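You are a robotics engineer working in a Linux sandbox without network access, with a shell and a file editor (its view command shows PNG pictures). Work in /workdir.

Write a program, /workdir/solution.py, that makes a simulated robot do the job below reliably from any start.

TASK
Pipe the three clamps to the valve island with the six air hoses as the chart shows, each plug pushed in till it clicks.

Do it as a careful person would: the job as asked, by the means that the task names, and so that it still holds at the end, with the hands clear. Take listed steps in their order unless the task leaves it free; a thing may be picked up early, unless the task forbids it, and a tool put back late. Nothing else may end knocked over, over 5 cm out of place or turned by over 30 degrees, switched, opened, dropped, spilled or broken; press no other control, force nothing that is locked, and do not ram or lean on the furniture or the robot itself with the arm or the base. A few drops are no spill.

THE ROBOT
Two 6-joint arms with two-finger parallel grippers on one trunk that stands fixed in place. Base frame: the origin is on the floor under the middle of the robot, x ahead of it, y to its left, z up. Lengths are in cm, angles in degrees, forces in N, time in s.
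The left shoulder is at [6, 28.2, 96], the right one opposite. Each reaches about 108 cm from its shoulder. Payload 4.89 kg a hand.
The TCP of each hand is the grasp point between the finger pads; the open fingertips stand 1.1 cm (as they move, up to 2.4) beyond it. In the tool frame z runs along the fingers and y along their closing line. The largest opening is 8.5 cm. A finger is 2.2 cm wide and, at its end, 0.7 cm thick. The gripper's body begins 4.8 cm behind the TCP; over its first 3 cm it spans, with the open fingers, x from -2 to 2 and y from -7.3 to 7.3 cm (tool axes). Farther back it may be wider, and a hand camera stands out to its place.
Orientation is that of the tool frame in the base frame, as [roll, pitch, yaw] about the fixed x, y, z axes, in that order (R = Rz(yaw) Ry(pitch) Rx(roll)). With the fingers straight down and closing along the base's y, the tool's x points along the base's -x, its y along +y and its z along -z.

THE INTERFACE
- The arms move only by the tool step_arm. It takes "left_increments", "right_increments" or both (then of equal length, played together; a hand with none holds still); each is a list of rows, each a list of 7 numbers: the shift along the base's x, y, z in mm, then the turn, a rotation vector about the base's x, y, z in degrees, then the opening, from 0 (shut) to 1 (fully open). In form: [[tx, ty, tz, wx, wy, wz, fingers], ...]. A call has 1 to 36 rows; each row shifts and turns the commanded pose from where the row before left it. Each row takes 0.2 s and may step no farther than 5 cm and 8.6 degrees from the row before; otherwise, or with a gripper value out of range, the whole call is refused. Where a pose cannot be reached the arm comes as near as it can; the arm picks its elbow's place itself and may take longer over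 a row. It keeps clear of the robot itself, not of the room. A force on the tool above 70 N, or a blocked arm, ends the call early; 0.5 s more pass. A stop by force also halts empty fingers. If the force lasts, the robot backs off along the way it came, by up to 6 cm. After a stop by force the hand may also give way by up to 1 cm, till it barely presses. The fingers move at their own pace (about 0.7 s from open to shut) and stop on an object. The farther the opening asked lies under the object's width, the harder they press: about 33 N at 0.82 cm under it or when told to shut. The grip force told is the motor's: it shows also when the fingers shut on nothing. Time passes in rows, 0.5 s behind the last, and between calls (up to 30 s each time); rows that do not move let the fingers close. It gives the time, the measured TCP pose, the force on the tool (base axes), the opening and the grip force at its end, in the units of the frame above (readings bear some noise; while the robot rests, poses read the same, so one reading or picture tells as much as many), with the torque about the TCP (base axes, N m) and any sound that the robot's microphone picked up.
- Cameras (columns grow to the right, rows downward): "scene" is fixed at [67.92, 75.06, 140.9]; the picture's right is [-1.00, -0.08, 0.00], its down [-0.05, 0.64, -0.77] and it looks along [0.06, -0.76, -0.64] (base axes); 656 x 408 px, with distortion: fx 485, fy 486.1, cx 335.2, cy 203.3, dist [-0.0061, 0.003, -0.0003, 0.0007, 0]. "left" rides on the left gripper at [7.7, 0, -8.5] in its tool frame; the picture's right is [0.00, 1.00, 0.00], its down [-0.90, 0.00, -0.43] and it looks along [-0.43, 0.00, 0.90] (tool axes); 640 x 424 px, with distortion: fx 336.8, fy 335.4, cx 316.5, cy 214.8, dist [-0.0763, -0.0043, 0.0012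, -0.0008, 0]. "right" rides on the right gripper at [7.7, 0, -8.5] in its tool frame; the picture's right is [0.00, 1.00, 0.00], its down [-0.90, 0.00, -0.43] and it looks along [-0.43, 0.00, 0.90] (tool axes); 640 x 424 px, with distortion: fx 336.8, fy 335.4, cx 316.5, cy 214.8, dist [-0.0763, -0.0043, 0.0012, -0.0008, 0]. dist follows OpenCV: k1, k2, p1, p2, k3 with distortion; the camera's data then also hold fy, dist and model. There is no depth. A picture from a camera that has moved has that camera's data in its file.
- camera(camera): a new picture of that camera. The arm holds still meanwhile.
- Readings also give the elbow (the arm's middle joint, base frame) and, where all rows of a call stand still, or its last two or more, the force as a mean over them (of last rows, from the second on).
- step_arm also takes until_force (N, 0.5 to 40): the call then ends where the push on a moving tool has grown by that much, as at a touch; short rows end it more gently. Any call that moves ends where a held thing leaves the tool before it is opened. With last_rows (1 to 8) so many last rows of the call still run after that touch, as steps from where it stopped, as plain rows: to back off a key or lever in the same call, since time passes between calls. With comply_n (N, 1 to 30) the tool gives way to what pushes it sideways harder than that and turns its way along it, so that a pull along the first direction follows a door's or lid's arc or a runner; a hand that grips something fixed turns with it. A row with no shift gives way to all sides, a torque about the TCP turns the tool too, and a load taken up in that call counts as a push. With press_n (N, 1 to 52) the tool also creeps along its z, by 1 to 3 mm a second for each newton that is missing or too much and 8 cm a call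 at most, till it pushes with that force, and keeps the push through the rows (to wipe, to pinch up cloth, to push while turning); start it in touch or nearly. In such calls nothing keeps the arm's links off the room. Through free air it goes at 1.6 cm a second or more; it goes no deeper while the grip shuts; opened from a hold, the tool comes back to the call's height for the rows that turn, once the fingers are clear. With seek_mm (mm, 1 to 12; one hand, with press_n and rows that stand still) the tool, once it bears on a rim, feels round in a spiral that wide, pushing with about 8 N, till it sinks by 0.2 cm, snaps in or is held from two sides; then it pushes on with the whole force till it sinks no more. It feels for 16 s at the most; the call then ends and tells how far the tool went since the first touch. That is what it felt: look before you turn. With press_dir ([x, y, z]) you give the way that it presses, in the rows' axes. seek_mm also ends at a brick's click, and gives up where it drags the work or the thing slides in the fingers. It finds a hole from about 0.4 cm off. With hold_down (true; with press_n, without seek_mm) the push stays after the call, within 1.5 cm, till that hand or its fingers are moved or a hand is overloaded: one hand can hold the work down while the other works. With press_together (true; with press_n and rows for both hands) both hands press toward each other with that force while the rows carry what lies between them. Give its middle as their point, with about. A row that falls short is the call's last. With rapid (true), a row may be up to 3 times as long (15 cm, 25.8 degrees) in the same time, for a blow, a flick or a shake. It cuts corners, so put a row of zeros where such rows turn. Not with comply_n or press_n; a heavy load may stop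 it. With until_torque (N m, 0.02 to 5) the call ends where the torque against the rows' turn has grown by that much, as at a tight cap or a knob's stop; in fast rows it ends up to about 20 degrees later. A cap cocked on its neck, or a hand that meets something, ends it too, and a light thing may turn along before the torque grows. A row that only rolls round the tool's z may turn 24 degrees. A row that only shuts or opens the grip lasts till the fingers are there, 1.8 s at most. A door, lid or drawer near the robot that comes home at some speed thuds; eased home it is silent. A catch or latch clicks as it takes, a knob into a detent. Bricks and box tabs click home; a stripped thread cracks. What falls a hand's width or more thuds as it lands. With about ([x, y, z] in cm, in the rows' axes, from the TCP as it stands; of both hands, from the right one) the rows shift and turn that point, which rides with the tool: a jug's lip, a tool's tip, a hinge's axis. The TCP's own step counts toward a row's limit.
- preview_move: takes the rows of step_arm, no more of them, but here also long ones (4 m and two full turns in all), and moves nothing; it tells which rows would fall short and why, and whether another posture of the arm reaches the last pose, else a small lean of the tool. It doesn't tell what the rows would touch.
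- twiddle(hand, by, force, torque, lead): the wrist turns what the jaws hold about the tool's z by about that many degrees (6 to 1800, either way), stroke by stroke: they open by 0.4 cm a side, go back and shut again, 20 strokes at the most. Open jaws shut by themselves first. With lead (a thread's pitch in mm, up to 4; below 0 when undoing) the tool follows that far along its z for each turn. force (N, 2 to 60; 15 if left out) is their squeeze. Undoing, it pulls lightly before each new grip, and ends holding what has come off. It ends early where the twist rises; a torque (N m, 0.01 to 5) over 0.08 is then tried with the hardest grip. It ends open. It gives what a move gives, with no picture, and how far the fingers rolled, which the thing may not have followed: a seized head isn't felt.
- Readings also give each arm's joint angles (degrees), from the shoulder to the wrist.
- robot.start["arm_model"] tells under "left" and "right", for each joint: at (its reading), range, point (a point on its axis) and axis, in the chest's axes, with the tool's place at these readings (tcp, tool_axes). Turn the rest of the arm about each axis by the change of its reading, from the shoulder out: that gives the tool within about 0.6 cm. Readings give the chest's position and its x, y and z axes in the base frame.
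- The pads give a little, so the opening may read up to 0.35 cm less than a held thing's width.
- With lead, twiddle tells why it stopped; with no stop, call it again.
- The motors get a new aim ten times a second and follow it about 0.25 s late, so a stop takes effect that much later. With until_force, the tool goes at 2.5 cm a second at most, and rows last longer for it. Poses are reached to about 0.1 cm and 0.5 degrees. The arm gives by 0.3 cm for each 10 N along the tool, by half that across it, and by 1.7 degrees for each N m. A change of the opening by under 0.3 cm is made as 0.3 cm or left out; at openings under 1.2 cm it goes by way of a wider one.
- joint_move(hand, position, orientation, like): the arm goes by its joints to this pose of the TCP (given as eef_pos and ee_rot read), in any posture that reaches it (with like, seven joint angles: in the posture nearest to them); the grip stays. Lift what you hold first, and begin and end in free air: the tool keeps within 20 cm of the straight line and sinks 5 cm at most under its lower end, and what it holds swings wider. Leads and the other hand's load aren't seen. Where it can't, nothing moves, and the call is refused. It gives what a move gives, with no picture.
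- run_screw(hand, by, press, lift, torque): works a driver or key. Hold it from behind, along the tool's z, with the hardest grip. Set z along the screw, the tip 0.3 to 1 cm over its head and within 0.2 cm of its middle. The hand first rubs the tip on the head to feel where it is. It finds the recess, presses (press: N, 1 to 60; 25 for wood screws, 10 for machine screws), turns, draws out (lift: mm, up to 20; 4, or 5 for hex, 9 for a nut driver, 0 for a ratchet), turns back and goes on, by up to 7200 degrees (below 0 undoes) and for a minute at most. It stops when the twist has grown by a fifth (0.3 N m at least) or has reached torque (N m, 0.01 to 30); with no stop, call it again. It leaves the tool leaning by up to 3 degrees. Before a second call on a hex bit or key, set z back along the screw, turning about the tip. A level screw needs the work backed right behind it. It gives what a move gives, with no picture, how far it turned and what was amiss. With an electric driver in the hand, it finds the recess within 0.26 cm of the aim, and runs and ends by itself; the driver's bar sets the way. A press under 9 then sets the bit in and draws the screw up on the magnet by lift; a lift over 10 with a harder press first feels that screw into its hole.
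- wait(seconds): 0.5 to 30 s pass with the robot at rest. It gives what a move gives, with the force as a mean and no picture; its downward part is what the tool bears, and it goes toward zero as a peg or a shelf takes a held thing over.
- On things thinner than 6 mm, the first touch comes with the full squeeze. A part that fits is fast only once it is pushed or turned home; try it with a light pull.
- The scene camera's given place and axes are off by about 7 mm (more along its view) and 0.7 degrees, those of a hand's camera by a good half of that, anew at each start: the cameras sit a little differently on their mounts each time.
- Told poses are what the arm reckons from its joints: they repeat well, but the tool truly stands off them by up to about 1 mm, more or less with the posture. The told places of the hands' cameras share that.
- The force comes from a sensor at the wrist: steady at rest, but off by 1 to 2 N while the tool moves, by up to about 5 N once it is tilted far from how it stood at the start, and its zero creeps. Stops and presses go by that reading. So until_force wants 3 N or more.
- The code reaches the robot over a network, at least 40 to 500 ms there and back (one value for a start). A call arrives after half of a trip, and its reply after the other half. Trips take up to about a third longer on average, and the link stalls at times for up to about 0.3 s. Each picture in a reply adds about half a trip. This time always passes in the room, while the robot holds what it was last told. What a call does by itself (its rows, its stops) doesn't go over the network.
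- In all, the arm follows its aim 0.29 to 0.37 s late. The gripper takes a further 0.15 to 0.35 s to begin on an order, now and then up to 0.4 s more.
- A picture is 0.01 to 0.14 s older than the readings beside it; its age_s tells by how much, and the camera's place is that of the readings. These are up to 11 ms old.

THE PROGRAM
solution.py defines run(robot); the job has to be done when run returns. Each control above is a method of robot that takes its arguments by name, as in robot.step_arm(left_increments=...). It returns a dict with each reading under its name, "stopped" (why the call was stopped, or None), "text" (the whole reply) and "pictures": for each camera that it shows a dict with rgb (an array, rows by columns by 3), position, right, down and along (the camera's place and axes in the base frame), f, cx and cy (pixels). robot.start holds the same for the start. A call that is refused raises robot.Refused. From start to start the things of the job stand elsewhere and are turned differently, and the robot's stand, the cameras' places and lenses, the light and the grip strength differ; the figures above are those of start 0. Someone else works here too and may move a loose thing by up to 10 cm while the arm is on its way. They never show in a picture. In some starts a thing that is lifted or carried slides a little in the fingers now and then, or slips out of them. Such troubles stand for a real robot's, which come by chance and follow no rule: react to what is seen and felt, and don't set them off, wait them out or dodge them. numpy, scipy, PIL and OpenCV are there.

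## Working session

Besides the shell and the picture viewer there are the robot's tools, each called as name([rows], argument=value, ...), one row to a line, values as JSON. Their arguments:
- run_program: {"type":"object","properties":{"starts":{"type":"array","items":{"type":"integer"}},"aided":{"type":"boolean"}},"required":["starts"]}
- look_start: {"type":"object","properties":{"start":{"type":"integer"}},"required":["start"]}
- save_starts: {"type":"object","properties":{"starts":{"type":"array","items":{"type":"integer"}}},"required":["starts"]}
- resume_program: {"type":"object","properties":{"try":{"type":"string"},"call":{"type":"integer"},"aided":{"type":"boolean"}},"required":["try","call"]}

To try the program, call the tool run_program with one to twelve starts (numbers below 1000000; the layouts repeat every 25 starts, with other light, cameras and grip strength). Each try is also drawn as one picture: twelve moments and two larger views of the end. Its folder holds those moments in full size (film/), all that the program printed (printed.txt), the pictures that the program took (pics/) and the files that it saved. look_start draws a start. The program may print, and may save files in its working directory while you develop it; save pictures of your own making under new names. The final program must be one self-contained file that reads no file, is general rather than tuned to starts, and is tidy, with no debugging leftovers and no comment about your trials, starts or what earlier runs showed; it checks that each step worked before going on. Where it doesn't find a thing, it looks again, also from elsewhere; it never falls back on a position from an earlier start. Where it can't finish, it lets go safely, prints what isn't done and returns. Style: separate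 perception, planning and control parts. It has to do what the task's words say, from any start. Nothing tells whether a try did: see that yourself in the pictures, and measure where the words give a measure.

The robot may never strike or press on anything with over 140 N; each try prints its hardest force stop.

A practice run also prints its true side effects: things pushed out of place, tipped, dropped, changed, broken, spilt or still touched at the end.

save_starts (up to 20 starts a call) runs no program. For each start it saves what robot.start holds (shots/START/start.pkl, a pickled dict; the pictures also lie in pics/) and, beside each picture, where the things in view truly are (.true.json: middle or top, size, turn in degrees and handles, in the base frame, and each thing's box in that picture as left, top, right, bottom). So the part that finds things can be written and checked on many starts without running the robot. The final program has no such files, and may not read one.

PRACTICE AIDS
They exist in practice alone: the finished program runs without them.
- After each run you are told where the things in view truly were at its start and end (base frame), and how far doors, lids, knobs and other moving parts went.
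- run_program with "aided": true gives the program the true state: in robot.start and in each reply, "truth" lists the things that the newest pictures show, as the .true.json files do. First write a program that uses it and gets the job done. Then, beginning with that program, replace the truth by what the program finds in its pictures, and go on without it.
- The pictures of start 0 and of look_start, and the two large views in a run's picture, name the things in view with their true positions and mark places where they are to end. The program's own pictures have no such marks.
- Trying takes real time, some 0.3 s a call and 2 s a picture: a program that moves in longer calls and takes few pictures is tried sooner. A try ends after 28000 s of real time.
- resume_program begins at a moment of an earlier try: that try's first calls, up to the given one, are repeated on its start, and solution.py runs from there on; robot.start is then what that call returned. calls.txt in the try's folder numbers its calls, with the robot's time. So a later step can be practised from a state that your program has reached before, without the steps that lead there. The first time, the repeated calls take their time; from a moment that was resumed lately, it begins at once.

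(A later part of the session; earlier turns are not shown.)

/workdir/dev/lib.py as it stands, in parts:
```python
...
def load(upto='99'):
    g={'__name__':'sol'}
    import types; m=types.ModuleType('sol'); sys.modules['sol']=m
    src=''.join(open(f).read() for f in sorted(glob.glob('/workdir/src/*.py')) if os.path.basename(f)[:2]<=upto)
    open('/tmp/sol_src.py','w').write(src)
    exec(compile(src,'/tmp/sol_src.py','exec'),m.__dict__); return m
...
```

```bash
cd /workdir && ls -la . src dev runs && cat src/10_head.py src/20_view.py
```

```text
.:
total 40
drwxr-xr-x  9 agent agent 4096 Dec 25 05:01 .
drwxr-xr-x 22 root  root  4096 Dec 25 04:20 ..
drwxr-xr-x  2 agent agent 4096 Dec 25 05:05 dev
drwxr-xr-x  2 agent agent 4096 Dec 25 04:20 pics
drwxr-xr-x 19 agent agent 4096 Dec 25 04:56 runs
drwxr-xr-x 30 agent agent 4096 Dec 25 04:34 shots
-rw-r--r--  1 agent agent 2507 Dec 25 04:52 solution.py
drwxr-xr-x  2 agent agent 4096 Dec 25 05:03 src
drwxr-xr-x  3 agent agent 4096 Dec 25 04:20 start0
drwxr-xr-x  2 agent agent 4096 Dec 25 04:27 v

dev:
total 72
drwxr-xr-x 2 agent agent  4096 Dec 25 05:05 .
drwxr-xr-x 9 agent agent  4096 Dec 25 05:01 ..
-rw-r--r-- 1 agent agent  1020 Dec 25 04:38 ba0.py
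-rw-r--r-- 1 agent agent  1641 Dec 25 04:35 base0.py
-rw-r--r-- 1 agent agent 18638 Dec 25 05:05 cal008.pkl
-rw-r--r-- 1 agent agent   691 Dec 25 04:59 col.py
-rw-r--r-- 1 agent agent   864 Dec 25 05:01 lib.py
-rw-r--r-- 1 agent agent  9669 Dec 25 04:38 obs0.pkl
-rw-r--r-- 1 agent agent   954 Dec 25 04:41 sheet.py
-rw-r--r-- 1 agent agent   498 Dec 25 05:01 t1.py
-rw-r--r-- 1 agent agent  1075 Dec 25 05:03 t2.py
-rw-r--r-- 1 agent agent  1547 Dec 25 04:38 tri0.py

runs:
total 76
drwxr-xr-x 19 agent agent 4096 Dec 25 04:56 .
drwxr-xr-x  9 agent agent 4096 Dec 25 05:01 ..
drwxr-xr-x  4 agent agent 4096 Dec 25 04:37 003_start0
drwxr-xr-x  4 agent agent 4096 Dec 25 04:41 004_start0
drwxr-xr-x  4 agent agent 4096 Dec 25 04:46 005_start0
drwxr-xr-x  4 agent agent 4096 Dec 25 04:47 006_start0
drwxr-xr-x  4 agent agent 4096 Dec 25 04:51 007_start0
drwxr-xr-x  4 agent agent 4096 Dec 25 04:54 008_start1
drwxr-xr-x  4 agent agent 4096 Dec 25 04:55 008_start10
drwxr-xr-x  4 agent agent 4096 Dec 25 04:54 008_start12
drwxr-xr-x  4 agent agent 4096 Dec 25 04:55 008_start15
drwxr-xr-x  4 agent agent 4096 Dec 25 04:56 008_start2
drwxr-xr-x  4 agent agent 4096 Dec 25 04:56 008_start25
drwxr-xr-x  4 agent agent 4096 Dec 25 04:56 008_start3
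drwxr-xr-x  4 agent agent 4096 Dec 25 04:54 008_start4
drwxr-xr-x  4 agent agent 4096 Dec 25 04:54 008_start5
drwxr-xr-x  4 agent agent 4096 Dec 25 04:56 008_start6
drwxr-xr-x  4 agent agent 4096 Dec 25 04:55 008_start7
drwxr-xr-x  4 agent agent 4096 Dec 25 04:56 008_start8

src:
total 36
drwxr-xr-x 2 agent agent 4096 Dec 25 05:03 .
drwxr-xr-x 9 agent agent 4096 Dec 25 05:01 ..
-rw-r--r-- 1 agent agent 2119 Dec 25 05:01 10_head.py
-rw-r--r-- 1 agent agent 4635 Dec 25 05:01 20_view.py
-rw-r--r-- 1 agent agent 7946 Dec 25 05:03 30_ports.py
-rw-r--r-- 1 agent agent 7443 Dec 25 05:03 40_plugs.py
"""Pipe three clamps to a valve island with six push-in air hoses.

The program has three parts:
  perception  finds ports, labels, plugs and hoses in the hand cameras' pictures,
  planning    assigns hoses to ports and chooses hands, grasps and views,
  control     moves the arms, and grips, carries and pushes in the plugs.

Lengths are in cm and angles in degrees, in the robot's base frame.
"""
import itertools
from dataclasses import dataclass, field
from functools import cached_property

import cv2
import numpy as np
from scipy.optimize import least_squares, linear_sum_assignment
from scipy.spatial.transform import Rotation

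HANDS = ("left", "right")
COLOURS = ("blue", "red")
UP = np.array([0.0, 0.0, 1.0])

# The parts. A plug is a steel nipple, a coloured body and a steel ferrule.
BODY_RADIUS, BODY_LENGTH = 0.75, 2.8
NIPPLE_RADIUS, NIPPLE_LENGTH = 0.28, 1.4
FERRULE_RADIUS, FERRULE_LENGTH = 0.55, 0.7
HOSE_RADIUS, HOSE_LENGTH = 0.24, 39.5
RING_DIAMETER, PORT_PITCH = 1.55, 4.1

# The gripper, with the fingers nearly shut.
FINGER_REACH, FINGER_WIDTH, FINGER_THICKNESS = 2.35, 2.2, 0.7
FULL_OPENING = 8.5


def unit(v):
    return v / np.linalg.norm(v, axis=-1, keepdims=True)


def turn(rotation_vector):
    return Rotation.from_rotvec(rotation_vector, degrees=True).as_matrix()


def turn_between(a, b):
    """The rotation vector that takes orientation a to orientation b."""
    return Rotation.from_matrix(b @ a.T).as_rotvec(degrees=True)


def direction(heading, pitch=0.0):
    h, p = np.radians(heading), np.radians(pitch)
    return np.stack([np.cos(h) * np.cos(p), np.sin(h) * np.cos(p), np.sin(p) + 0 * h], axis=-1)


def heading_of(v):
    return np.degrees(np.arctan2(v[..., 1], v[..., 0]))


def wrap(angle):
    return (angle + 180.0) % 360.0 - 180.0


def ramp(value, low, high):
    return np.clip((value - low) / (high - low), 0.0, 1.0)


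def tool_axes(heading, tilt, lean=0.0):
    """Fingers down and closing across `heading`, swung `tilt` towards it and `lean` about it."""
    return turn([0, 0, heading]) @ turn([lean, 0, 0]) @ turn([0, -tilt, 0]) @ np.diag([-1.0, 1.0, -1.0])


# ======================================================================================
# Perception
# ======================================================================================

class View:
    """A hand camera's picture. `mount` (shift and turn, in camera axes) corrects its told pose."""

    def __init__(self, picture, hand, mount):
        self.hand, self.mount = hand, mount
        self.rgb = np.asarray(picture["rgb"])
        self.told_position = np.array(picture["position"], float)
        axes = np.array([picture["right"], picture["down"], picture["along"]], float).T
        self.told_axes = Rotation.from_matrix(axes).as_matrix()
        self.focal = np.array([picture["f"], picture.get("fy", picture["f"])], float)
        self.centre = np.array([picture["cx"], picture["cy"]], float)
        self.distortion = np.array(picture.get("dist", np.zeros(5)), float)

    @property
    def position(self):
        return self.told_position + self.told_axes @ self.mount[:3]

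    @property
    def axes(self):
        return self.told_axes @ turn(self.mount[3:])

    def project(self, points):
        """Pixels of base-frame points; far outside the picture for points that it cannot show."""
        local = (np.asarray(points) - self.position) @ self.axes
        depth = np.maximum(local[..., 2], 1e-3)
        x, y = local[..., 0] / depth, local[..., 1] / depth
        k1, k2, p1, p2, k3 = self.distortion
        r2 = x * x + y * y
        bounded = np.minimum(r2, 2.5)
        gain = 1 + bounded * (k1 + bounded * (k2 + bounded * k3))
        u = x * gain + 2 * p1 * x * y + p2 * (r2 + 2 * x * x)
        v = y * gain + p1 * (r2 + 2 * y * y) + 2 * p2 * x * y
        pixels = np.stack([u, v], axis=-1) * self.focal + self.centre
        return np.where((r2 < 2.5)[..., None], pixels, -999.0)

    def local_rays(self, pixels):
        matrix = np.array([[self.focal[0], 0, self.centre[0]], [0, self.focal[1], self.centre[1]], [0, 0, 1]])
        flat = np.asarray(pixels, float).reshape(-1, 1, 2)
        xy = cv2.undistortPointsIter(flat, matrix, self.distortion, None, None, (cv2.TERM_CRITERIA_COUNT, 12, 0))
        rays = np.concatenate([xy[:, 0], np.ones((len(flat), 1))], axis=1)
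        return unit(rays).reshape(np.shape(pixels)[:-1] + (3,))

    def rays(self, pixels):
        return self.local_rays(pixels) @ self.axes.T

    def on_plane(self, pixels, point, normal=UP):
        rays = self.rays(pixels)
        return self.position + rays * (((point - self.position) @ normal) / (rays @ normal))[..., None]

    @staticmethod
    def sample(image, pixels, outside=0.0):
        flat = np.asarray(pixels, np.float32).reshape(-1, 2)
        padded = np.zeros((-(-max(len(flat), 1) // 1024), 1024, 2), np.float32)
        padded.reshape(-1, 2)[:len(flat)] = flat
        values = cv2.remap(image, padded, None, cv2.INTER_LINEAR, borderValue=outside)
        return values.reshape(-1)[:len(flat)].reshape(np.shape(pixels)[:-1])

    def at(self, image, points, outside=0.0):
        return self.sample(image, self.project(points), outside)

    @cached_property
    def balanced(self):
        """The colour planes, scaled so that the grey bench top is 1 in each."""
        image = cv2.GaussianBlur(self.rgb.astype(np.float32), (0, 0), 0.6)
        bench = np.median(image[:int(0.6 * len(image)):4, ::4].reshape(-1, 3), axis=0)
        return cv2.split(image / np.maximum(bench, 8.0))

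    @cached_property
    def brightness(self):
        return sum(self.balanced) / 3

    @cached_property
    def tint(self):
        """How strongly each pixel leans to a colour, whatever light falls on it: 0 for grey."""
        r, g, b = self.balanced
        return {"red": (r - np.maximum(g, b)) / (r + 0.15),
                "blue": (b - r) / (b + 0.15),
                "yellow": (np.minimum(r, g) - b) / (g + 0.15)}

    @cached_property
    def paint(self):
        """How surely each pixel shows a hose or a plug body of a colour, from 0 to 1."""
        return {colour: ramp(self.tint[colour], 0.18, 0.42) for colour in COLOURS}

    @cached_property
    def hidden(self):
        """1 where the gripper's own dark fingers fill the picture."""
        dark = (self.brightness < 0.42) & (np.maximum(self.tint["red"], self.tint["blue"]) < 0.25)
        dark[:int(0.56 * len(dark))] = False
        dark = cv2.morphologyEx(dark.astype(np.uint8), cv2.MORPH_OPEN, np.ones((11, 11), np.uint8))
        labels = cv2.connectedComponents(dark)[1]
        fingers = np.isin(labels, [k for k in np.unique(labels[-1]) if k])
        return cv2.dilate(fingers.astype(np.float32), np.ones((5, 5), np.uint8))
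```

```bash
cd /workdir && cat src/30_ports.py src/40_plugs.py
```

```text
# ---- ports ---------------------------------------------------------------------------

@dataclass
class Ring:
    """A round patch of colour in a picture, which may be the collar of a port."""
    view: View
    colour: str
    pixel: np.ndarray
    span: float

    def fits(self, point):
        diameter = self.span * np.linalg.norm(point - self.view.position)
        return 0.65 < diameter / RING_DIAMETER < 1.4


@dataclass(eq=False)
class Port:
    colour: str
    position: np.ndarray
    axis: np.ndarray = None


def find_rings(view):
    rings = []
    height, width = view.rgb.shape[:2]
    for colour, level in (("blue", 0.2), ("red", 0.3)):
        tint = view.tint[colour]
        outlines = cv2.findContours((tint > level).astype(np.uint8), cv2.RETR_EXTERNAL, cv2.CHAIN_APPROX_NONE)[0]
        for outline in outlines:
            x, y, w, h = cv2.boundingRect(outline)
            if min(w, h) < 5 or max(w, h) > 70 or min(x, y, width - x - w, height - y - h) < 4:
                continue
            window = np.s_[y - 3:y + h + 3, x - 3:x + w + 3]
            disc = np.zeros((h + 6, w + 6), np.uint8)
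            cv2.drawContours(disc, [outline], 0, 1, cv2.FILLED, offset=(3 - x, 3 - y))
            shape = cv2.moments(disc)
            small, large = np.linalg.eigvalsh([[shape["mu20"], shape["mu11"]], [shape["mu11"], shape["mu02"]]])
            roundness = shape["m00"] ** 2 / (4 * np.pi * np.sqrt(max(small * large, 1e-9)))
            if roundness < 0.95 or large > 7 * small or view.hidden[window].any():
                continue
            soft = ramp(tint[window], level - 0.08, level + 0.08) * cv2.dilate(disc, np.ones((3, 3), np.uint8))
            mass = cv2.moments(np.maximum(soft, cv2.erode(disc, np.ones((3, 3), np.uint8))).astype(np.float32))
            pixel = np.array([mass["m10"], mass["m01"]]) / mass["m00"] + (x - 3, y - 3)
            rays = view.local_rays(outline[:, 0])
            span = np.linalg.norm(rays[:, None] - rays[None], axis=-1).max() + 0.7 / view.focal[0]
            rings.append(Ring(view, colour, pixel, span))
    return rings


def meeting_point(first, second):
    """Where the rays to two rings pass closest, and by how much they miss."""
    rays = np.array([ring.view.rays(ring.pixel) for ring in (first, second)])
    origins = np.array([ring.view.position for ring in (first, second)])
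    ranges = np.linalg.lstsq(rays.T * (1, -1), origins[1] - origins[0], rcond=None)[0]
    ends = origins + np.maximum(ranges, 0)[:, None] * rays
    return ends.mean(axis=0), np.linalg.norm(ends[0] - ends[1])


def find_port_row(rings):
    """The longest level row of rings that two views of one camera agree on: its middle and direction."""
    points, colours = [], []
    for first, second in itertools.combinations(rings, 2):
        if first.colour == second.colour and first.view.hand == second.view.hand and first.view is not second.view:
            point, miss = meeting_point(first, second)
            parallax = np.linalg.norm(unit(point - first.view.position) - unit(point - second.view.position))
            if miss < 0.6 and parallax > 0.15 and first.fits(point) and second.fits(point):
                points.append(point)
                colours.append(first.colour)
    points, colours, best = np.array(points), np.array(colours), []
    for a, b in itertools.combinations(range(len(points)), 2):
        along = (points[b] - points[a]) * (1, 1, 0)
        if np.linalg.norm(along) < 7 or abs(unit(along)[1]) < 0.7:
            continue
        offsets = points - (points[a] + points[b]) / 2
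        near = np.linalg.norm(np.cross(offsets, unit(along)), axis=1) < 1.3
        blue, red = points[near & (colours == "blue")], points[near & (colours == "red")]
        paired = abs(np.linalg.norm(blue[:, None] - red[None], axis=-1) - PORT_PITCH) < 0.8
        row = [*blue[paired.any(axis=1)], *red[paired.any(axis=0)]]
        best = max(best, row, key=len)
    if len(best) < 5:
        return None
    best = np.array(best)
    slope = np.polyfit(best[:, 1], best[:, 0], 1)[0]
    across = unit(np.array([slope, 1.0, 0.0]))
    middle = best.mean(axis=0)
    reach = (best - middle) @ across
    return middle + across * (reach.max() + reach.min()) / 2, across


def gather_ports(rings, middle, across, slack):
    """Group the rings that lie on the row into ports, from left to right, each with its sightings."""
    sightings = []
    for ring in rings:
        ray, origin = ring.view.rays(ring.pixel), ring.view.position
        reach, place = np.linalg.lstsq(np.array([ray, -across]).T, middle - origin, rcond=None)[0]
        point = middle + place * across
        if reach > 0 and np.linalg.norm(origin + reach * ray - point) < slack and ring.fits(point):
            sightings.append((place, ring))
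    ports = []
    for colour in COLOURS:
        own = sorted((s for s in sightings if s[1].colour == colour), key=lambda s: s[0])
        breaks = np.flatnonzero(np.diff([place for place, _ in own]) > 2.0) + 1
        for group in np.split(np.arange(len(own)), breaks):
            if len(group) >= 2:
                place = np.median([own[k][0] for k in group])
                ports.append((Port(colour, middle + place * across), [own[k][1] for k in group]))
    return sorted(ports, key=lambda entry: -entry[0].position @ across)


def adjust_ports_and_mounts(gathered, mounts):
    """Bundle adjustment: refines the ports' places and each camera's seat on its hand, in place."""
    rings = [ring for _, seen in gathered for ring in seen]
    views = list({id(ring.view): ring.view for ring in rings}.values())
    port_of = np.array([k for k, (_, seen) in enumerate(gathered) for _ in seen])
    view_of = np.array([views.index(ring.view) for ring in rings])
    hand_of = np.array([HANDS.index(ring.view.hand) for ring in rings])
    rays = np.array([ring.view.local_rays(ring.pixel) for ring in rings])
    origins = np.array([ring.view.told_position for ring in rings])
    axes = np.array([ring.view.told_axes for ring in rings])
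    count = len(gathered)

    def unpack(x):
        return x[:12].reshape(2, 6), x[12:12 + 3 * count].reshape(-1, 3), x[12 + 3 * count:].reshape(-1, 3)

    def misfit(x):
        seats, places, wander = unpack(x)
        local = np.einsum("nij,ni->nj", axes, places[port_of] - origins - wander[view_of]) - seats[hand_of, :3]
        local = np.einsum("nij,ni->nj", turn(seats[:, 3:])[hand_of], local)
        error = (unit(local) - rays) / 0.0007
        error /= (1 + (error ** 2).sum(axis=1, keepdims=True) / 4) ** 0.35
        spread = places - places.mean(axis=0)
        off_line = spread[:, 0] - spread[:, 1] * (spread[:, 0] @ spread[:, 1]) / (spread[:, 1] @ spread[:, 1])
        return np.concatenate([error.ravel(), seats.ravel() / 0.4, wander.ravel() / 0.04,
                               spread[:, 2] / 0.05, off_line / 0.1])

    start = np.concatenate([mounts[hand] for hand in HANDS] + [port.position for port, _ in gathered]
                           + [np.zeros(3 * len(views))])
    seats, places, _ = unpack(least_squares(misfit, start, method="lm", ftol=1e-4, x_scale=0.1).x)
    for hand, seat in zip(HANDS, seats):
        mounts[hand][:] = seat
    across = unit(np.array([np.polyfit(places[:, 1], places[:, 0], 1)[0], 1.0, 0.0]))
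    for (port, _), place in zip(gathered, places):
        port.position, port.axis = place, np.cross(across, UP)
    return places.mean(axis=0), across


def locate_ports(views, mounts):
    """All ports that the views show, from left to right; calibrates the cameras on the way."""
    rings = [ring for view in views for ring in find_rings(view)]
    row = find_port_row(rings)
    if row is None:
        return []
    for slack in (1.4, 0.4):
        gathered = gather_ports(rings, *row, slack)
        if len(gathered) < 4:
            return []
        row = adjust_ports_and_mounts(gathered, mounts)
    return [port for port, _ in gathered]


# ---- plugs ---------------------------------------------------------------------------

@dataclass(eq=False)
class Plug:
    """A plug by the middle of its coloured body and its axis, which points to the nipple."""
    colour: str
    centre: np.ndarray
    axis: np.ndarray
    score: float = 1.0

    @property
    def heading(self):
        return heading_of(self.axis)

    @property
    def tip(self):
        return self.centre + self.axis * (BODY_LENGTH / 2 + NIPPLE_LENGTH)

    @property
    def tail(self):
        return self.centre - self.axis * (BODY_LENGTH / 2 + FERRULE_LENGTH)


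def seated_plug(port):
    return Plug(port.colour, port.position - port.axis * BODY_LENGTH / 2, port.axis)


def facing_axes(view, centre, axis):
    """Two unit vectors across a plug's axis: towards the camera, and sideways to it."""
    side = unit(np.cross(axis, view.position - centre))
    return np.cross(side, axis), side


def plug_likeness(view, colour, centres, axes):
    """How well plugs at these poses match the picture: a coloured body between two steel ends."""
    near, side = facing_axes(view, centres, axes)
    other = view.paint[COLOURS[1 - COLOURS.index(colour)]]
    half = BODY_LENGTH / 2

    def share(image, stations, radius, angles):
        t, a = (grid.ravel() for grid in np.meshgrid(stations, np.radians(angles)))
        frame = np.stack([axes, near, side], axis=-2)
        offsets = np.stack([t, radius * np.cos(a), radius * np.sin(a)], axis=-1)
        return view.at(image, centres[..., None, :] + offsets @ frame).mean(axis=-1)

    own = view.paint[colour]
    body = share(own + 0.45 * other, np.linspace(0.25 - half, half - 0.25, 5), BODY_RADIUS, (-52, -20, 20, 52))
    ferrule = share(own, [-half - 0.5 * FERRULE_LENGTH], FERRULE_RADIUS, (-50, 0, 50))
    nose = share(own, [half + 0.35, half + 0.7], BODY_RADIUS, (-45, 0, 45))
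    flanks = share(own, (-0.9, 0.0, 0.9), BODY_RADIUS + 0.4, (-90, 90))
    hose = share(own + 0.5 * other, -half - FERRULE_LENGTH - np.array([0.45, 0.8, 1.15]), HOSE_RADIUS, [0])
    return body - 0.35 * ferrule - 0.35 * nose - 0.3 * flanks + 0.25 * (hose - 1)


def outline_of(view, plug):
    """Points on the edge of a plug's coloured body, with their outward directions."""
    near, side = facing_axes(view, plug.centre, plug.axis)
    sight = view.position - plug.centre
    graze = BODY_RADIUS / (sight @ near)
    points, outward = [], []
    for sign in (-1, 1):
        rim = graze * near + sign * np.sqrt(1 - graze ** 2) * side
        for station in np.linspace(-0.4, 0.4, 7) * BODY_LENGTH:
            points.append(plug.centre + station * plug.axis + BODY_RADIUS * rim)
            outward.append(rim)
    for sign, stub in ((-1, FERRULE_RADIUS), (1, NIPPLE_RADIUS)):
        radius = stub if sign * (sight @ plug.axis) > BODY_LENGTH / 2 else BODY_RADIUS
        for angle in np.radians([-36, -18, 0, 18, 36]):
            points.append(plug.centre + sign * BODY_LENGTH / 2 * plug.axis
                          + radius * (np.cos(angle) * near + np.sin(angle) * side))
            outward.append(sign * plug.axis)
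    return np.array(points), np.array(outward)


def find_edges(view, plug, reach):
    """Where the body's colour ends along each outward line: pixels, image normals, and which were found."""
    points, outward = outline_of(view, plug)
    pixels = view.project(points)
    normals = unit(view.project(points + 0.1 * outward) - pixels)
    scale = view.focal[0] / np.linalg.norm(plug.centre - view.position)
    steps = np.linspace(-1, 1, 41) * max(3.0, reach * scale)
    lines = pixels[:, None] + steps[:, None] * normals[:, None]
    profiles = view.sample(view.tint[plug.colour], lines)
    level = 0.55 * max(np.percentile(profiles[:, :15], 75), 0.4)
    falls = (profiles[:, :-1] >= level) & (profiles[:, 1:] < level)
    index = np.argmin(np.where(falls, abs(steps[:-1]), np.inf), axis=1)
    rows = np.arange(len(points))
    inner, outer = profiles[rows, index], profiles[rows, index + 1]
    offsets = steps[index] + (steps[1] - steps[0]) * (inner - level) / np.maximum(inner - outer, 1e-6)
    return pixels + offsets[:, None] * normals, normals, falls.any(axis=1)


def fit_plug(views, guess, spread, frame=None):
    """Fits a plug's pose to the edges of its body.

    `spread` says how far the guess may be off: along the three axes of `frame` (by default ahead,
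    sideways and up), in heading and in pitch. The result's score is the share of edges that agree.
    """
    if frame is None:
        frame = turn([0, 0, guess.heading])

    def posed(x):
        axis = turn(frame[:, 2] * x[3]) @ turn(frame[:, 1] * -x[4]) @ guess.axis
        return Plug(guess.colour, guess.centre + frame @ x[:3], axis)

    def errors(x, edges):
        plug = posed(x)
        return np.concatenate([((view.project(outline_of(view, plug)[0]) - pixels) * normals).sum(axis=1)[found] + x[5]
                               for view, (pixels, normals, found) in zip(views, edges)])

    x, prior = np.zeros(6), np.array([*spread, 0.6])
    for reach in (0.6, 0.35):
        edges = [find_edges(view, posed(x), reach) for view in views]
        for _ in range(3):
            error = errors(x, edges)
            slope = np.array([(errors(x + step, edges) - error) / 0.01 for step in 0.01 * np.eye(6)]).T
            weight = 1 / (0.7 ** 2 + error ** 2 / 2)
            x = x - np.linalg.solve(slope.T * weight @ slope + np.diag(prior ** -2),
                                    slope.T * weight @ error + x / prior ** 2)
    plug = posed(x)
    plug.score = (abs(errors(x, edges)) < 1.5).sum() / sum(len(found) for _, _, found in edges)
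    return plug


def find_plugs(view, axis_height, allowed):
    """The plugs that lie on the bench in a picture, where `allowed` (a test of points) lets them be."""
    painted = (np.maximum(*view.paint.values()) > 0.5).astype(np.uint8)
    depth = cv2.distanceTransform(painted, cv2.DIST_L2, 5)
    rows, columns = np.nonzero(depth >= 2.0)
    if not len(rows):
        return []
    points = view.on_plane(np.stack([columns, rows], axis=1), UP * axis_height)
    sight = points - view.position
    ranges = np.linalg.norm(sight, axis=1)
    keep = (depth[rows, columns] * ranges / view.focal[0] > 0.47) & (sight @ view.axes[:, 2] > 0) & (ranges < 75)
    points = points[keep & allowed(points)]
    points = np.unique(np.round(points / 0.25) * 0.25 * (1, 1, 0) + UP * axis_height, axis=0)
    headings = np.arange(-180.0, 180.0, 10.0)
    found = []
    for colour in COLOURS:
        nearby = cv2.dilate(view.paint[colour], np.ones((9, 9), np.uint8))
        spots = points[view.at(nearby, points) > 0.5]
        if not len(spots):
            continue
        centres, axes = np.broadcast_arrays(spots[:, None], direction(headings)[None])
        scores = plug_likeness(view, colour, centres, axes)
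        found += [Plug(colour, spots[k], direction(headings[scores[k].argmax()]), scores[k].max())
                  for k in np.flatnonzero(scores.max(axis=1) > 0.5)]
    plugs = []
    for plug in sorted(found, key=lambda p: -p.score):
        if all(abs((plug.centre - p.centre) @ p.axis) > 2.4
               or np.linalg.norm(np.cross(plug.centre - p.centre, p.axis)) > 1.2 for p in plugs):
            plugs.append(plug)
    for plug in plugs:
        fitted = fit_plug([view], plug, (0.3, 0.2, 0.001, 8.0, 0.01))
        plug.centre, plug.axis = fitted.centre, fitted.axis
    return plugs
```

```bash
cd /workdir && cat dev/lib.py dev/t2.py dev/sheet.py dev/base0.py; cat solution.py
```

```text
import glob,pickle,sys,time,json,os
import numpy as np,cv2
def load(upto='99'):
    g={'__name__':'sol'}
    import types; m=types.ModuleType('sol'); sys.modules['sol']=m
    src=''.join(open(f).read() for f in sorted(glob.glob('/workdir/src/*.py')) if os.path.basename(f)[:2]<=upto)
    open('/tmp/sol_src.py','w').write(src)
    exec(compile(src,'/tmp/sol_src.py','exec'),m.__dict__); return m
def survey(S,d):
    L=pickle.load(open(d+'/log.pkl','rb')); mounts={h:np.zeros(6) for h in S.HANDS}
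    V=[S.View(r['pictures'][k['camera']],k['camera'],mounts[k['camera']]) for n,k,r in L if n=='camera' and k['camera']!='scene']
    T={}
    for n,k,r in L:
        for t in r.get('truth',[]):
            if 'plug' in t['name']: T[tuple(np.round(t['centre'][:2]))]=t
    return V,mounts,list(T.values())
np.set_printoptions(suppress=True,precision=2,linewidth=200)
from lib import *
S=load()
D=[]
for d in sorted(glob.glob('/workdir/runs/008_*')):
    V,mounts,T=survey(S,d); t=time.time()
    P=S.locate_ports(V,mounts); D.append((d,mounts,[(p.colour,p.position,p.axis) for p in P]))
    face=np.mean([p.position[0] for p in P]); t1=time.time()-t
    TC=np.array([t['centre'] for t in T]); E=[]; sc=[]; false=[]; t=time.time(); cnt=[]
    for i,v in enumerate(V):
        pl=S.find_plugs(v,74.75,lambda p:(p[:,0]<face+8)&(p[:,0]>30))
        cnt.append(len(pl))
        for p in pl:
            c=p.centre+0.35*p.axis; k=np.argmin(np.linalg.norm(TC-c,axis=1)); e=c-TC[k]
            if np.linalg.norm(e)>1: false.append((i,p.colour[0],p.centre[:2].round(1).tolist(),round(float(p.score),2))); continue
            dh=(p.heading-T[k]['yaw']-90+90)%180-90
            E.append([e@p.axis,np.cross(p.axis,e)[2],dh,abs(p.heading)>90,p.score])
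    E=np.array(E)
    print(d[-7:],'%.1f %.1f'%(t1,(time.time()-t)/len(V)),len(T),cnt,E.mean(0),E.std(0),E[:,4].min().round(2)); print('    ',false)
pickle.dump(D,open('/workdir/dev/cal008.pkl','wb'))
import cv2,numpy as np,glob,sys,os
# usage: sheet.py rundir [first last] ; hand pictures are turned upright
d=glob.glob('/workdir/runs/%s*'%sys.argv[1])[0]
fs=sorted(glob.glob(d+'/pics/*.png'))
num=lambda f:int(os.path.basename(f).split('_')[0])
if len(sys.argv)>2 and ',' in sys.argv[2]:
    S=set(map(int,sys.argv[2].strip(',').split(','))); fs=[f for f in fs if num(f) in S]
elif len(sys.argv)>3: fs=[f for f in fs if int(sys.argv[2])<=num(f)<=int(sys.argv[3])]
else: fs=[f for f in fs if num(f)>0]
ims=[]
for f in fs:
    im=cv2.imread(f)
    if 'scene' not in f: im=im[::-1,::-1]
    im=cv2.resize(im,(640,424)); cv2.putText(im,os.path.basename(f)[:-4],(5,415),0,0.6,(0,255,0),2); ims.append(im)
n=3 if len(ims)>4 else 2
if len(ims)>12: n=4; ims=[cv2.resize(i,(480,318),interpolation=cv2.INTER_AREA) for i in ims]
while len(ims)%n: ims.append(ims[0]*0)
cv2.imwrite('/workdir/v/a.png',np.vstack([np.hstack(ims[i:i+n]) for i in range(0,len(ims),n)]))
import time, pickle
import numpy as np, cv2
from scipy.spatial.transform import Rotation as Rot
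R0=np.diag([-1.,1.,-1.])
def tool(psi,tilt):
    return Rot.from_euler('z',psi,degrees=True).as_matrix()@Rot.from_euler('y',-tilt,degrees=True).as_matrix()@R0
class B:
    def __init__(s,robot):
        s.r=robot; s.last=robot.start; s.op={'left':1.,'right':1.}; s.log=[]
    def pose(s,h):
        return np.array(s.last[h+'_eef_pos']),Rot.from_euler('xyz',s.last[h+'_ee_rot'],degrees=True).as_matrix()
    def call(s,name,**k):
        t=time.time(); r=getattr(s.r,name)(**k)
        if 'left_eef_pos' in r: s.last=r
        s.log.append((name,k,r))
        print(name,{a:b for a,b in k.items() if 'incr' not in a},'real %.1f'%(time.time()-t),list(r.get('pictures',{})),r.get('stopped'))
        return r
    def move(s,h,p,R,op=None,step=3.0,ang=6.0,extra=0,**k):
        p0,Ra=s.pose(h)
        if op is not None: s.op[h]=op
        d=np.array(p)-p0; w=Rot.from_matrix(R@Ra.T).as_rotvec(degrees=True)
        n=int(max(1,np.ceil(np.linalg.norm(d)/step),np.ceil(np.linalg.norm(w)/ang)))
        rows=[[*(d*10/n),*(w/n),s.op[h]]]*n+[[0,0,0,0,0,0,s.op[h]]]*extra
        rows=[[float(x) for x in r] for r in rows]
        r=s.call('step_arm',**{h+'_increments':rows},**k)
        p1,R1=s.pose(h)
        print('   t',r['time'],'err',np.round(p1-p,2),np.round(Rot.from_matrix(R1@R.T).as_rotvec(degrees=True),2),'F',r[h+'_force'],'T',r[h+'_wrist_torque'],'open',r[h+'_opening'],r[h+'_finger_force'],r[h+'_joint angles'])
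        return r
    def cam(s,h): return s.call('camera',camera=h)
    def save(s): pickle.dump(s.log,open('log.pkl','wb'))
import time, pickle
import numpy as np, cv2
from scipy.spatial.transform import Rotation as Rot
R0=np.diag([-1.,1.,-1.])
def tool(psi,tilt):
    return Rot.from_euler('z',psi,degrees=True).as_matrix()@Rot.from_euler('y',-tilt,degrees=True).as_matrix()@R0
class B:
    def __init__(s,robot):
        s.r=robot; s.last=robot.start; s.op={'left':1.,'right':1.}; s.log=[]
    def pose(s,h):
        return np.array(s.last[h+'_eef_pos']),Rot.from_euler('xyz',s.last[h+'_ee_rot'],degrees=True).as_matrix()
    def call(s,name,**k):
        t=time.time(); r=getattr(s.r,name)(**k)
        if 'left_eef_pos' in r: s.last=r
        s.log.append((name,k,r))
        print(name,{a:b for a,b in k.items() if 'incr' not in a},'real %.1f'%(time.time()-t),list(r.get('pictures',{})),r.get('stopped'))
        return r
    def move(s,h,p,R,op=None,step=3.0,ang=6.0,extra=0,**k):
        p0,Ra=s.pose(h)
        if op is not None: s.op[h]=op
        d=np.array(p)-p0; w=Rot.from_matrix(R@Ra.T).as_rotvec(degrees=True)
        n=int(max(1,np.ceil(np.linalg.norm(d)/step),np.ceil(np.linalg.norm(w)/ang)))
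        rows=[[*(d*10/n),*(w/n),s.op[h]]]*n+[[0,0,0,0,0,0,s.op[h]]]*extra
        rows=[[float(x) for x in r] for r in rows]
        r=s.call('step_arm',**{h+'_increments':rows},**k)
        p1,R1=s.pose(h)
        print('   t',r['time'],'err',np.round(p1-p,2),np.round(Rot.from_matrix(R1@R.T).as_rotvec(degrees=True),2),'F',r[h+'_force'],'T',r[h+'_wrist_torque'],'open',r[h+'_opening'],r[h+'_finger_force'],r[h+'_joint angles'])
        return r
    def cam(s,h): return s.call('camera',camera=h)
    def save(s): pickle.dump(s.log,open('log.pkl','wb'))
def both(b,p,psi,tilt,roll=0):
    rows={};D={}
    for h,s in (('left',1),('right',-1)):
        p0,Ra=b.pose(h); R=Rot.from_euler('x',s*roll,degrees=True).as_matrix()@tool(s*psi,tilt)
        D[h]=(np.array([p[0],s*p[1],p[2]])-p0,Rot.from_matrix(R@Ra.T).as_rotvec(degrees=True))
    n=int(max(max(np.ceil(np.linalg.norm(d)/4),np.ceil(np.linalg.norm(w)/8)) for d,w in D.values()))
    for h,(d,w) in D.items(): rows[h+'_increments']=[[*map(float,d*10/n),*map(float,w/n),1.0]]*n
    b.call('step_arm',**rows); b.cam('left'); b.cam('right')
def run(robot):
    b=B(robot); t=time.time()
    both(b,(60,20,106),0,0)
    both(b,(60,20,100),0,25)
    both(b,(62,20,95),0,45)
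    both(b,(72,20,100),0,15)
    both(b,(72,22,88),-25,20)
    both(b,(72,18,88),0,15)
    both(b,(72,20,88),15,20,-20)
    both(b,(70,22,88),-10,35,15)
    b.save(); print('real',time.time()-t)
```

```bash
cd /workdir && python3 dev/sheet.py 008_start10 1 8 && cp v/a.png v/b.png && python3 dev/sheet.py 008_start1 1,2,7,8, ; ls runs/008_start1 runs/008_start1/pics; ls start0/pics; python3 -c "
import pickle
s=pickle.load(open('shots/0/start.pkl','rb'))
print(s.keys()); print(s['arm_model'])
"
```

```text
runs/008_start1:
calls.txt
film
film.png
log.pkl
pics
printed.txt
solution.py

runs/008_start1/pics:
000_left.json
000_left.png
000_right.json
000_right.png
000_scene.json
000_scene.png
002_left.json
002_left.png
003_right.json
003_right.png
005_left.json
005_left.png
006_right.json
006_right.png
009_left.json
009_left.png
010_right.json
010_right.png
012_left.json
012_left.png
013_right.json
013_right.png
015_left.json
015_left.png
016_right.json
016_right.png
019_left.json
019_left.png
020_right.json
020_right.png
022_left.json
022_left.png
023_right.json
023_right.png
026_left.json
026_left.png
027_right.json
027_right.png
000_left.json
000_left.png
000_right.json
000_right.png
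000_scene.json
000_scene.png
dict_keys(['stopped', 'text', 'time', 'left_eef_pos', 'left_ee_rot', 'left_force', 'left_wrist_torque', 'left_opening', 'left_finger_force', 'left_joint angles', 'left_elbow', 'right_eef_pos', 'right_ee_rot', 'right_force', 'right_wrist_torque', 'right_opening', 'right_finger_force', 'right_joint angles', 'right_elbow', 'chest position', 'chest axes', 'pictures', 'arm_model'])
{'left': {'at': [0.11, 1.98, 0.0, 102.37, 104.33, 90.01, 0.08], 'range': [[-170.0, 170.0], [-95.0, 112.0], [0.0, 0.0], [2.0, 164.0], [-66.0, 273.0], [-170.0, 170.0], [-175.0, 175.0]], 'point': [[6.0, 42.0, 0.0], [5.97, 28.2, 0.0], [5.97, 28.2, 0.0], [7.47, 41.3, 42.47], [45.45, 41.23, 32.76], [45.42, 28.53, 32.76], [55.42, 28.51, 22.76]], 'axis': [[0.0, 0.0, -1.0], [0.0019, 1.0, 0.0], [0.0, 0.0, 0.0], [0.0019, 1.0, 0.0], [-0.0019, -1.0, 0.0], [1.0, -0.0019, -0.0004], [0.0004, -0.0001, 1.0]], 'slides': [False, False, False, False, False, False, False], 'tcp': [55.41, 28.51, 8.55], 'tool_axes': [[-1.0, 0.0005, 0.0004], [0.0005, 1.0, 0.0001], [-0.0004, 0.0001, -1.0]]}, 'right': {'at': [7.9, -1.72, 0.0, 96.28, 94.57, 89.95, 7.97], 'range': [[-170.0, 170.0], [-95.0, 112.0], [0.0, 0.0], [2.0, 164.0], [-66.0, 273.0], [-170.0, 170.0], [-175.0, 175.0]], 'point': [[6.0, -42.0, 0.0], [4.1, -28.33, 0.0], [4.1, -28.33, 0.0], [4.64, -41.48, 42.48], [43.34, -36.11, 39.36], [41.6, -23.53, 39.36], [51.5, -22.15, 29.37]], 'axis': [[0.0, 0.0, 1.0], [-0.1375, 0.9905, 0.0], [0.0, 0.0, 0.0], [-0.1375, 0.9905, 0.0], [0.1375, -0.9905, 0.0], [-0.9905, -0.1375, -0.0001], [0.0, 0.0008, -1.0]], 'slides': [False, False, False, False, False, False, False], 'tcp': [51.5, -22.13, 15.16], 'tool_axes': [[-1.0, 0.0011, 0.0], [0.0011, 1.0, 0.0008], [0.0, 0.0008, -1.0]]}}
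```

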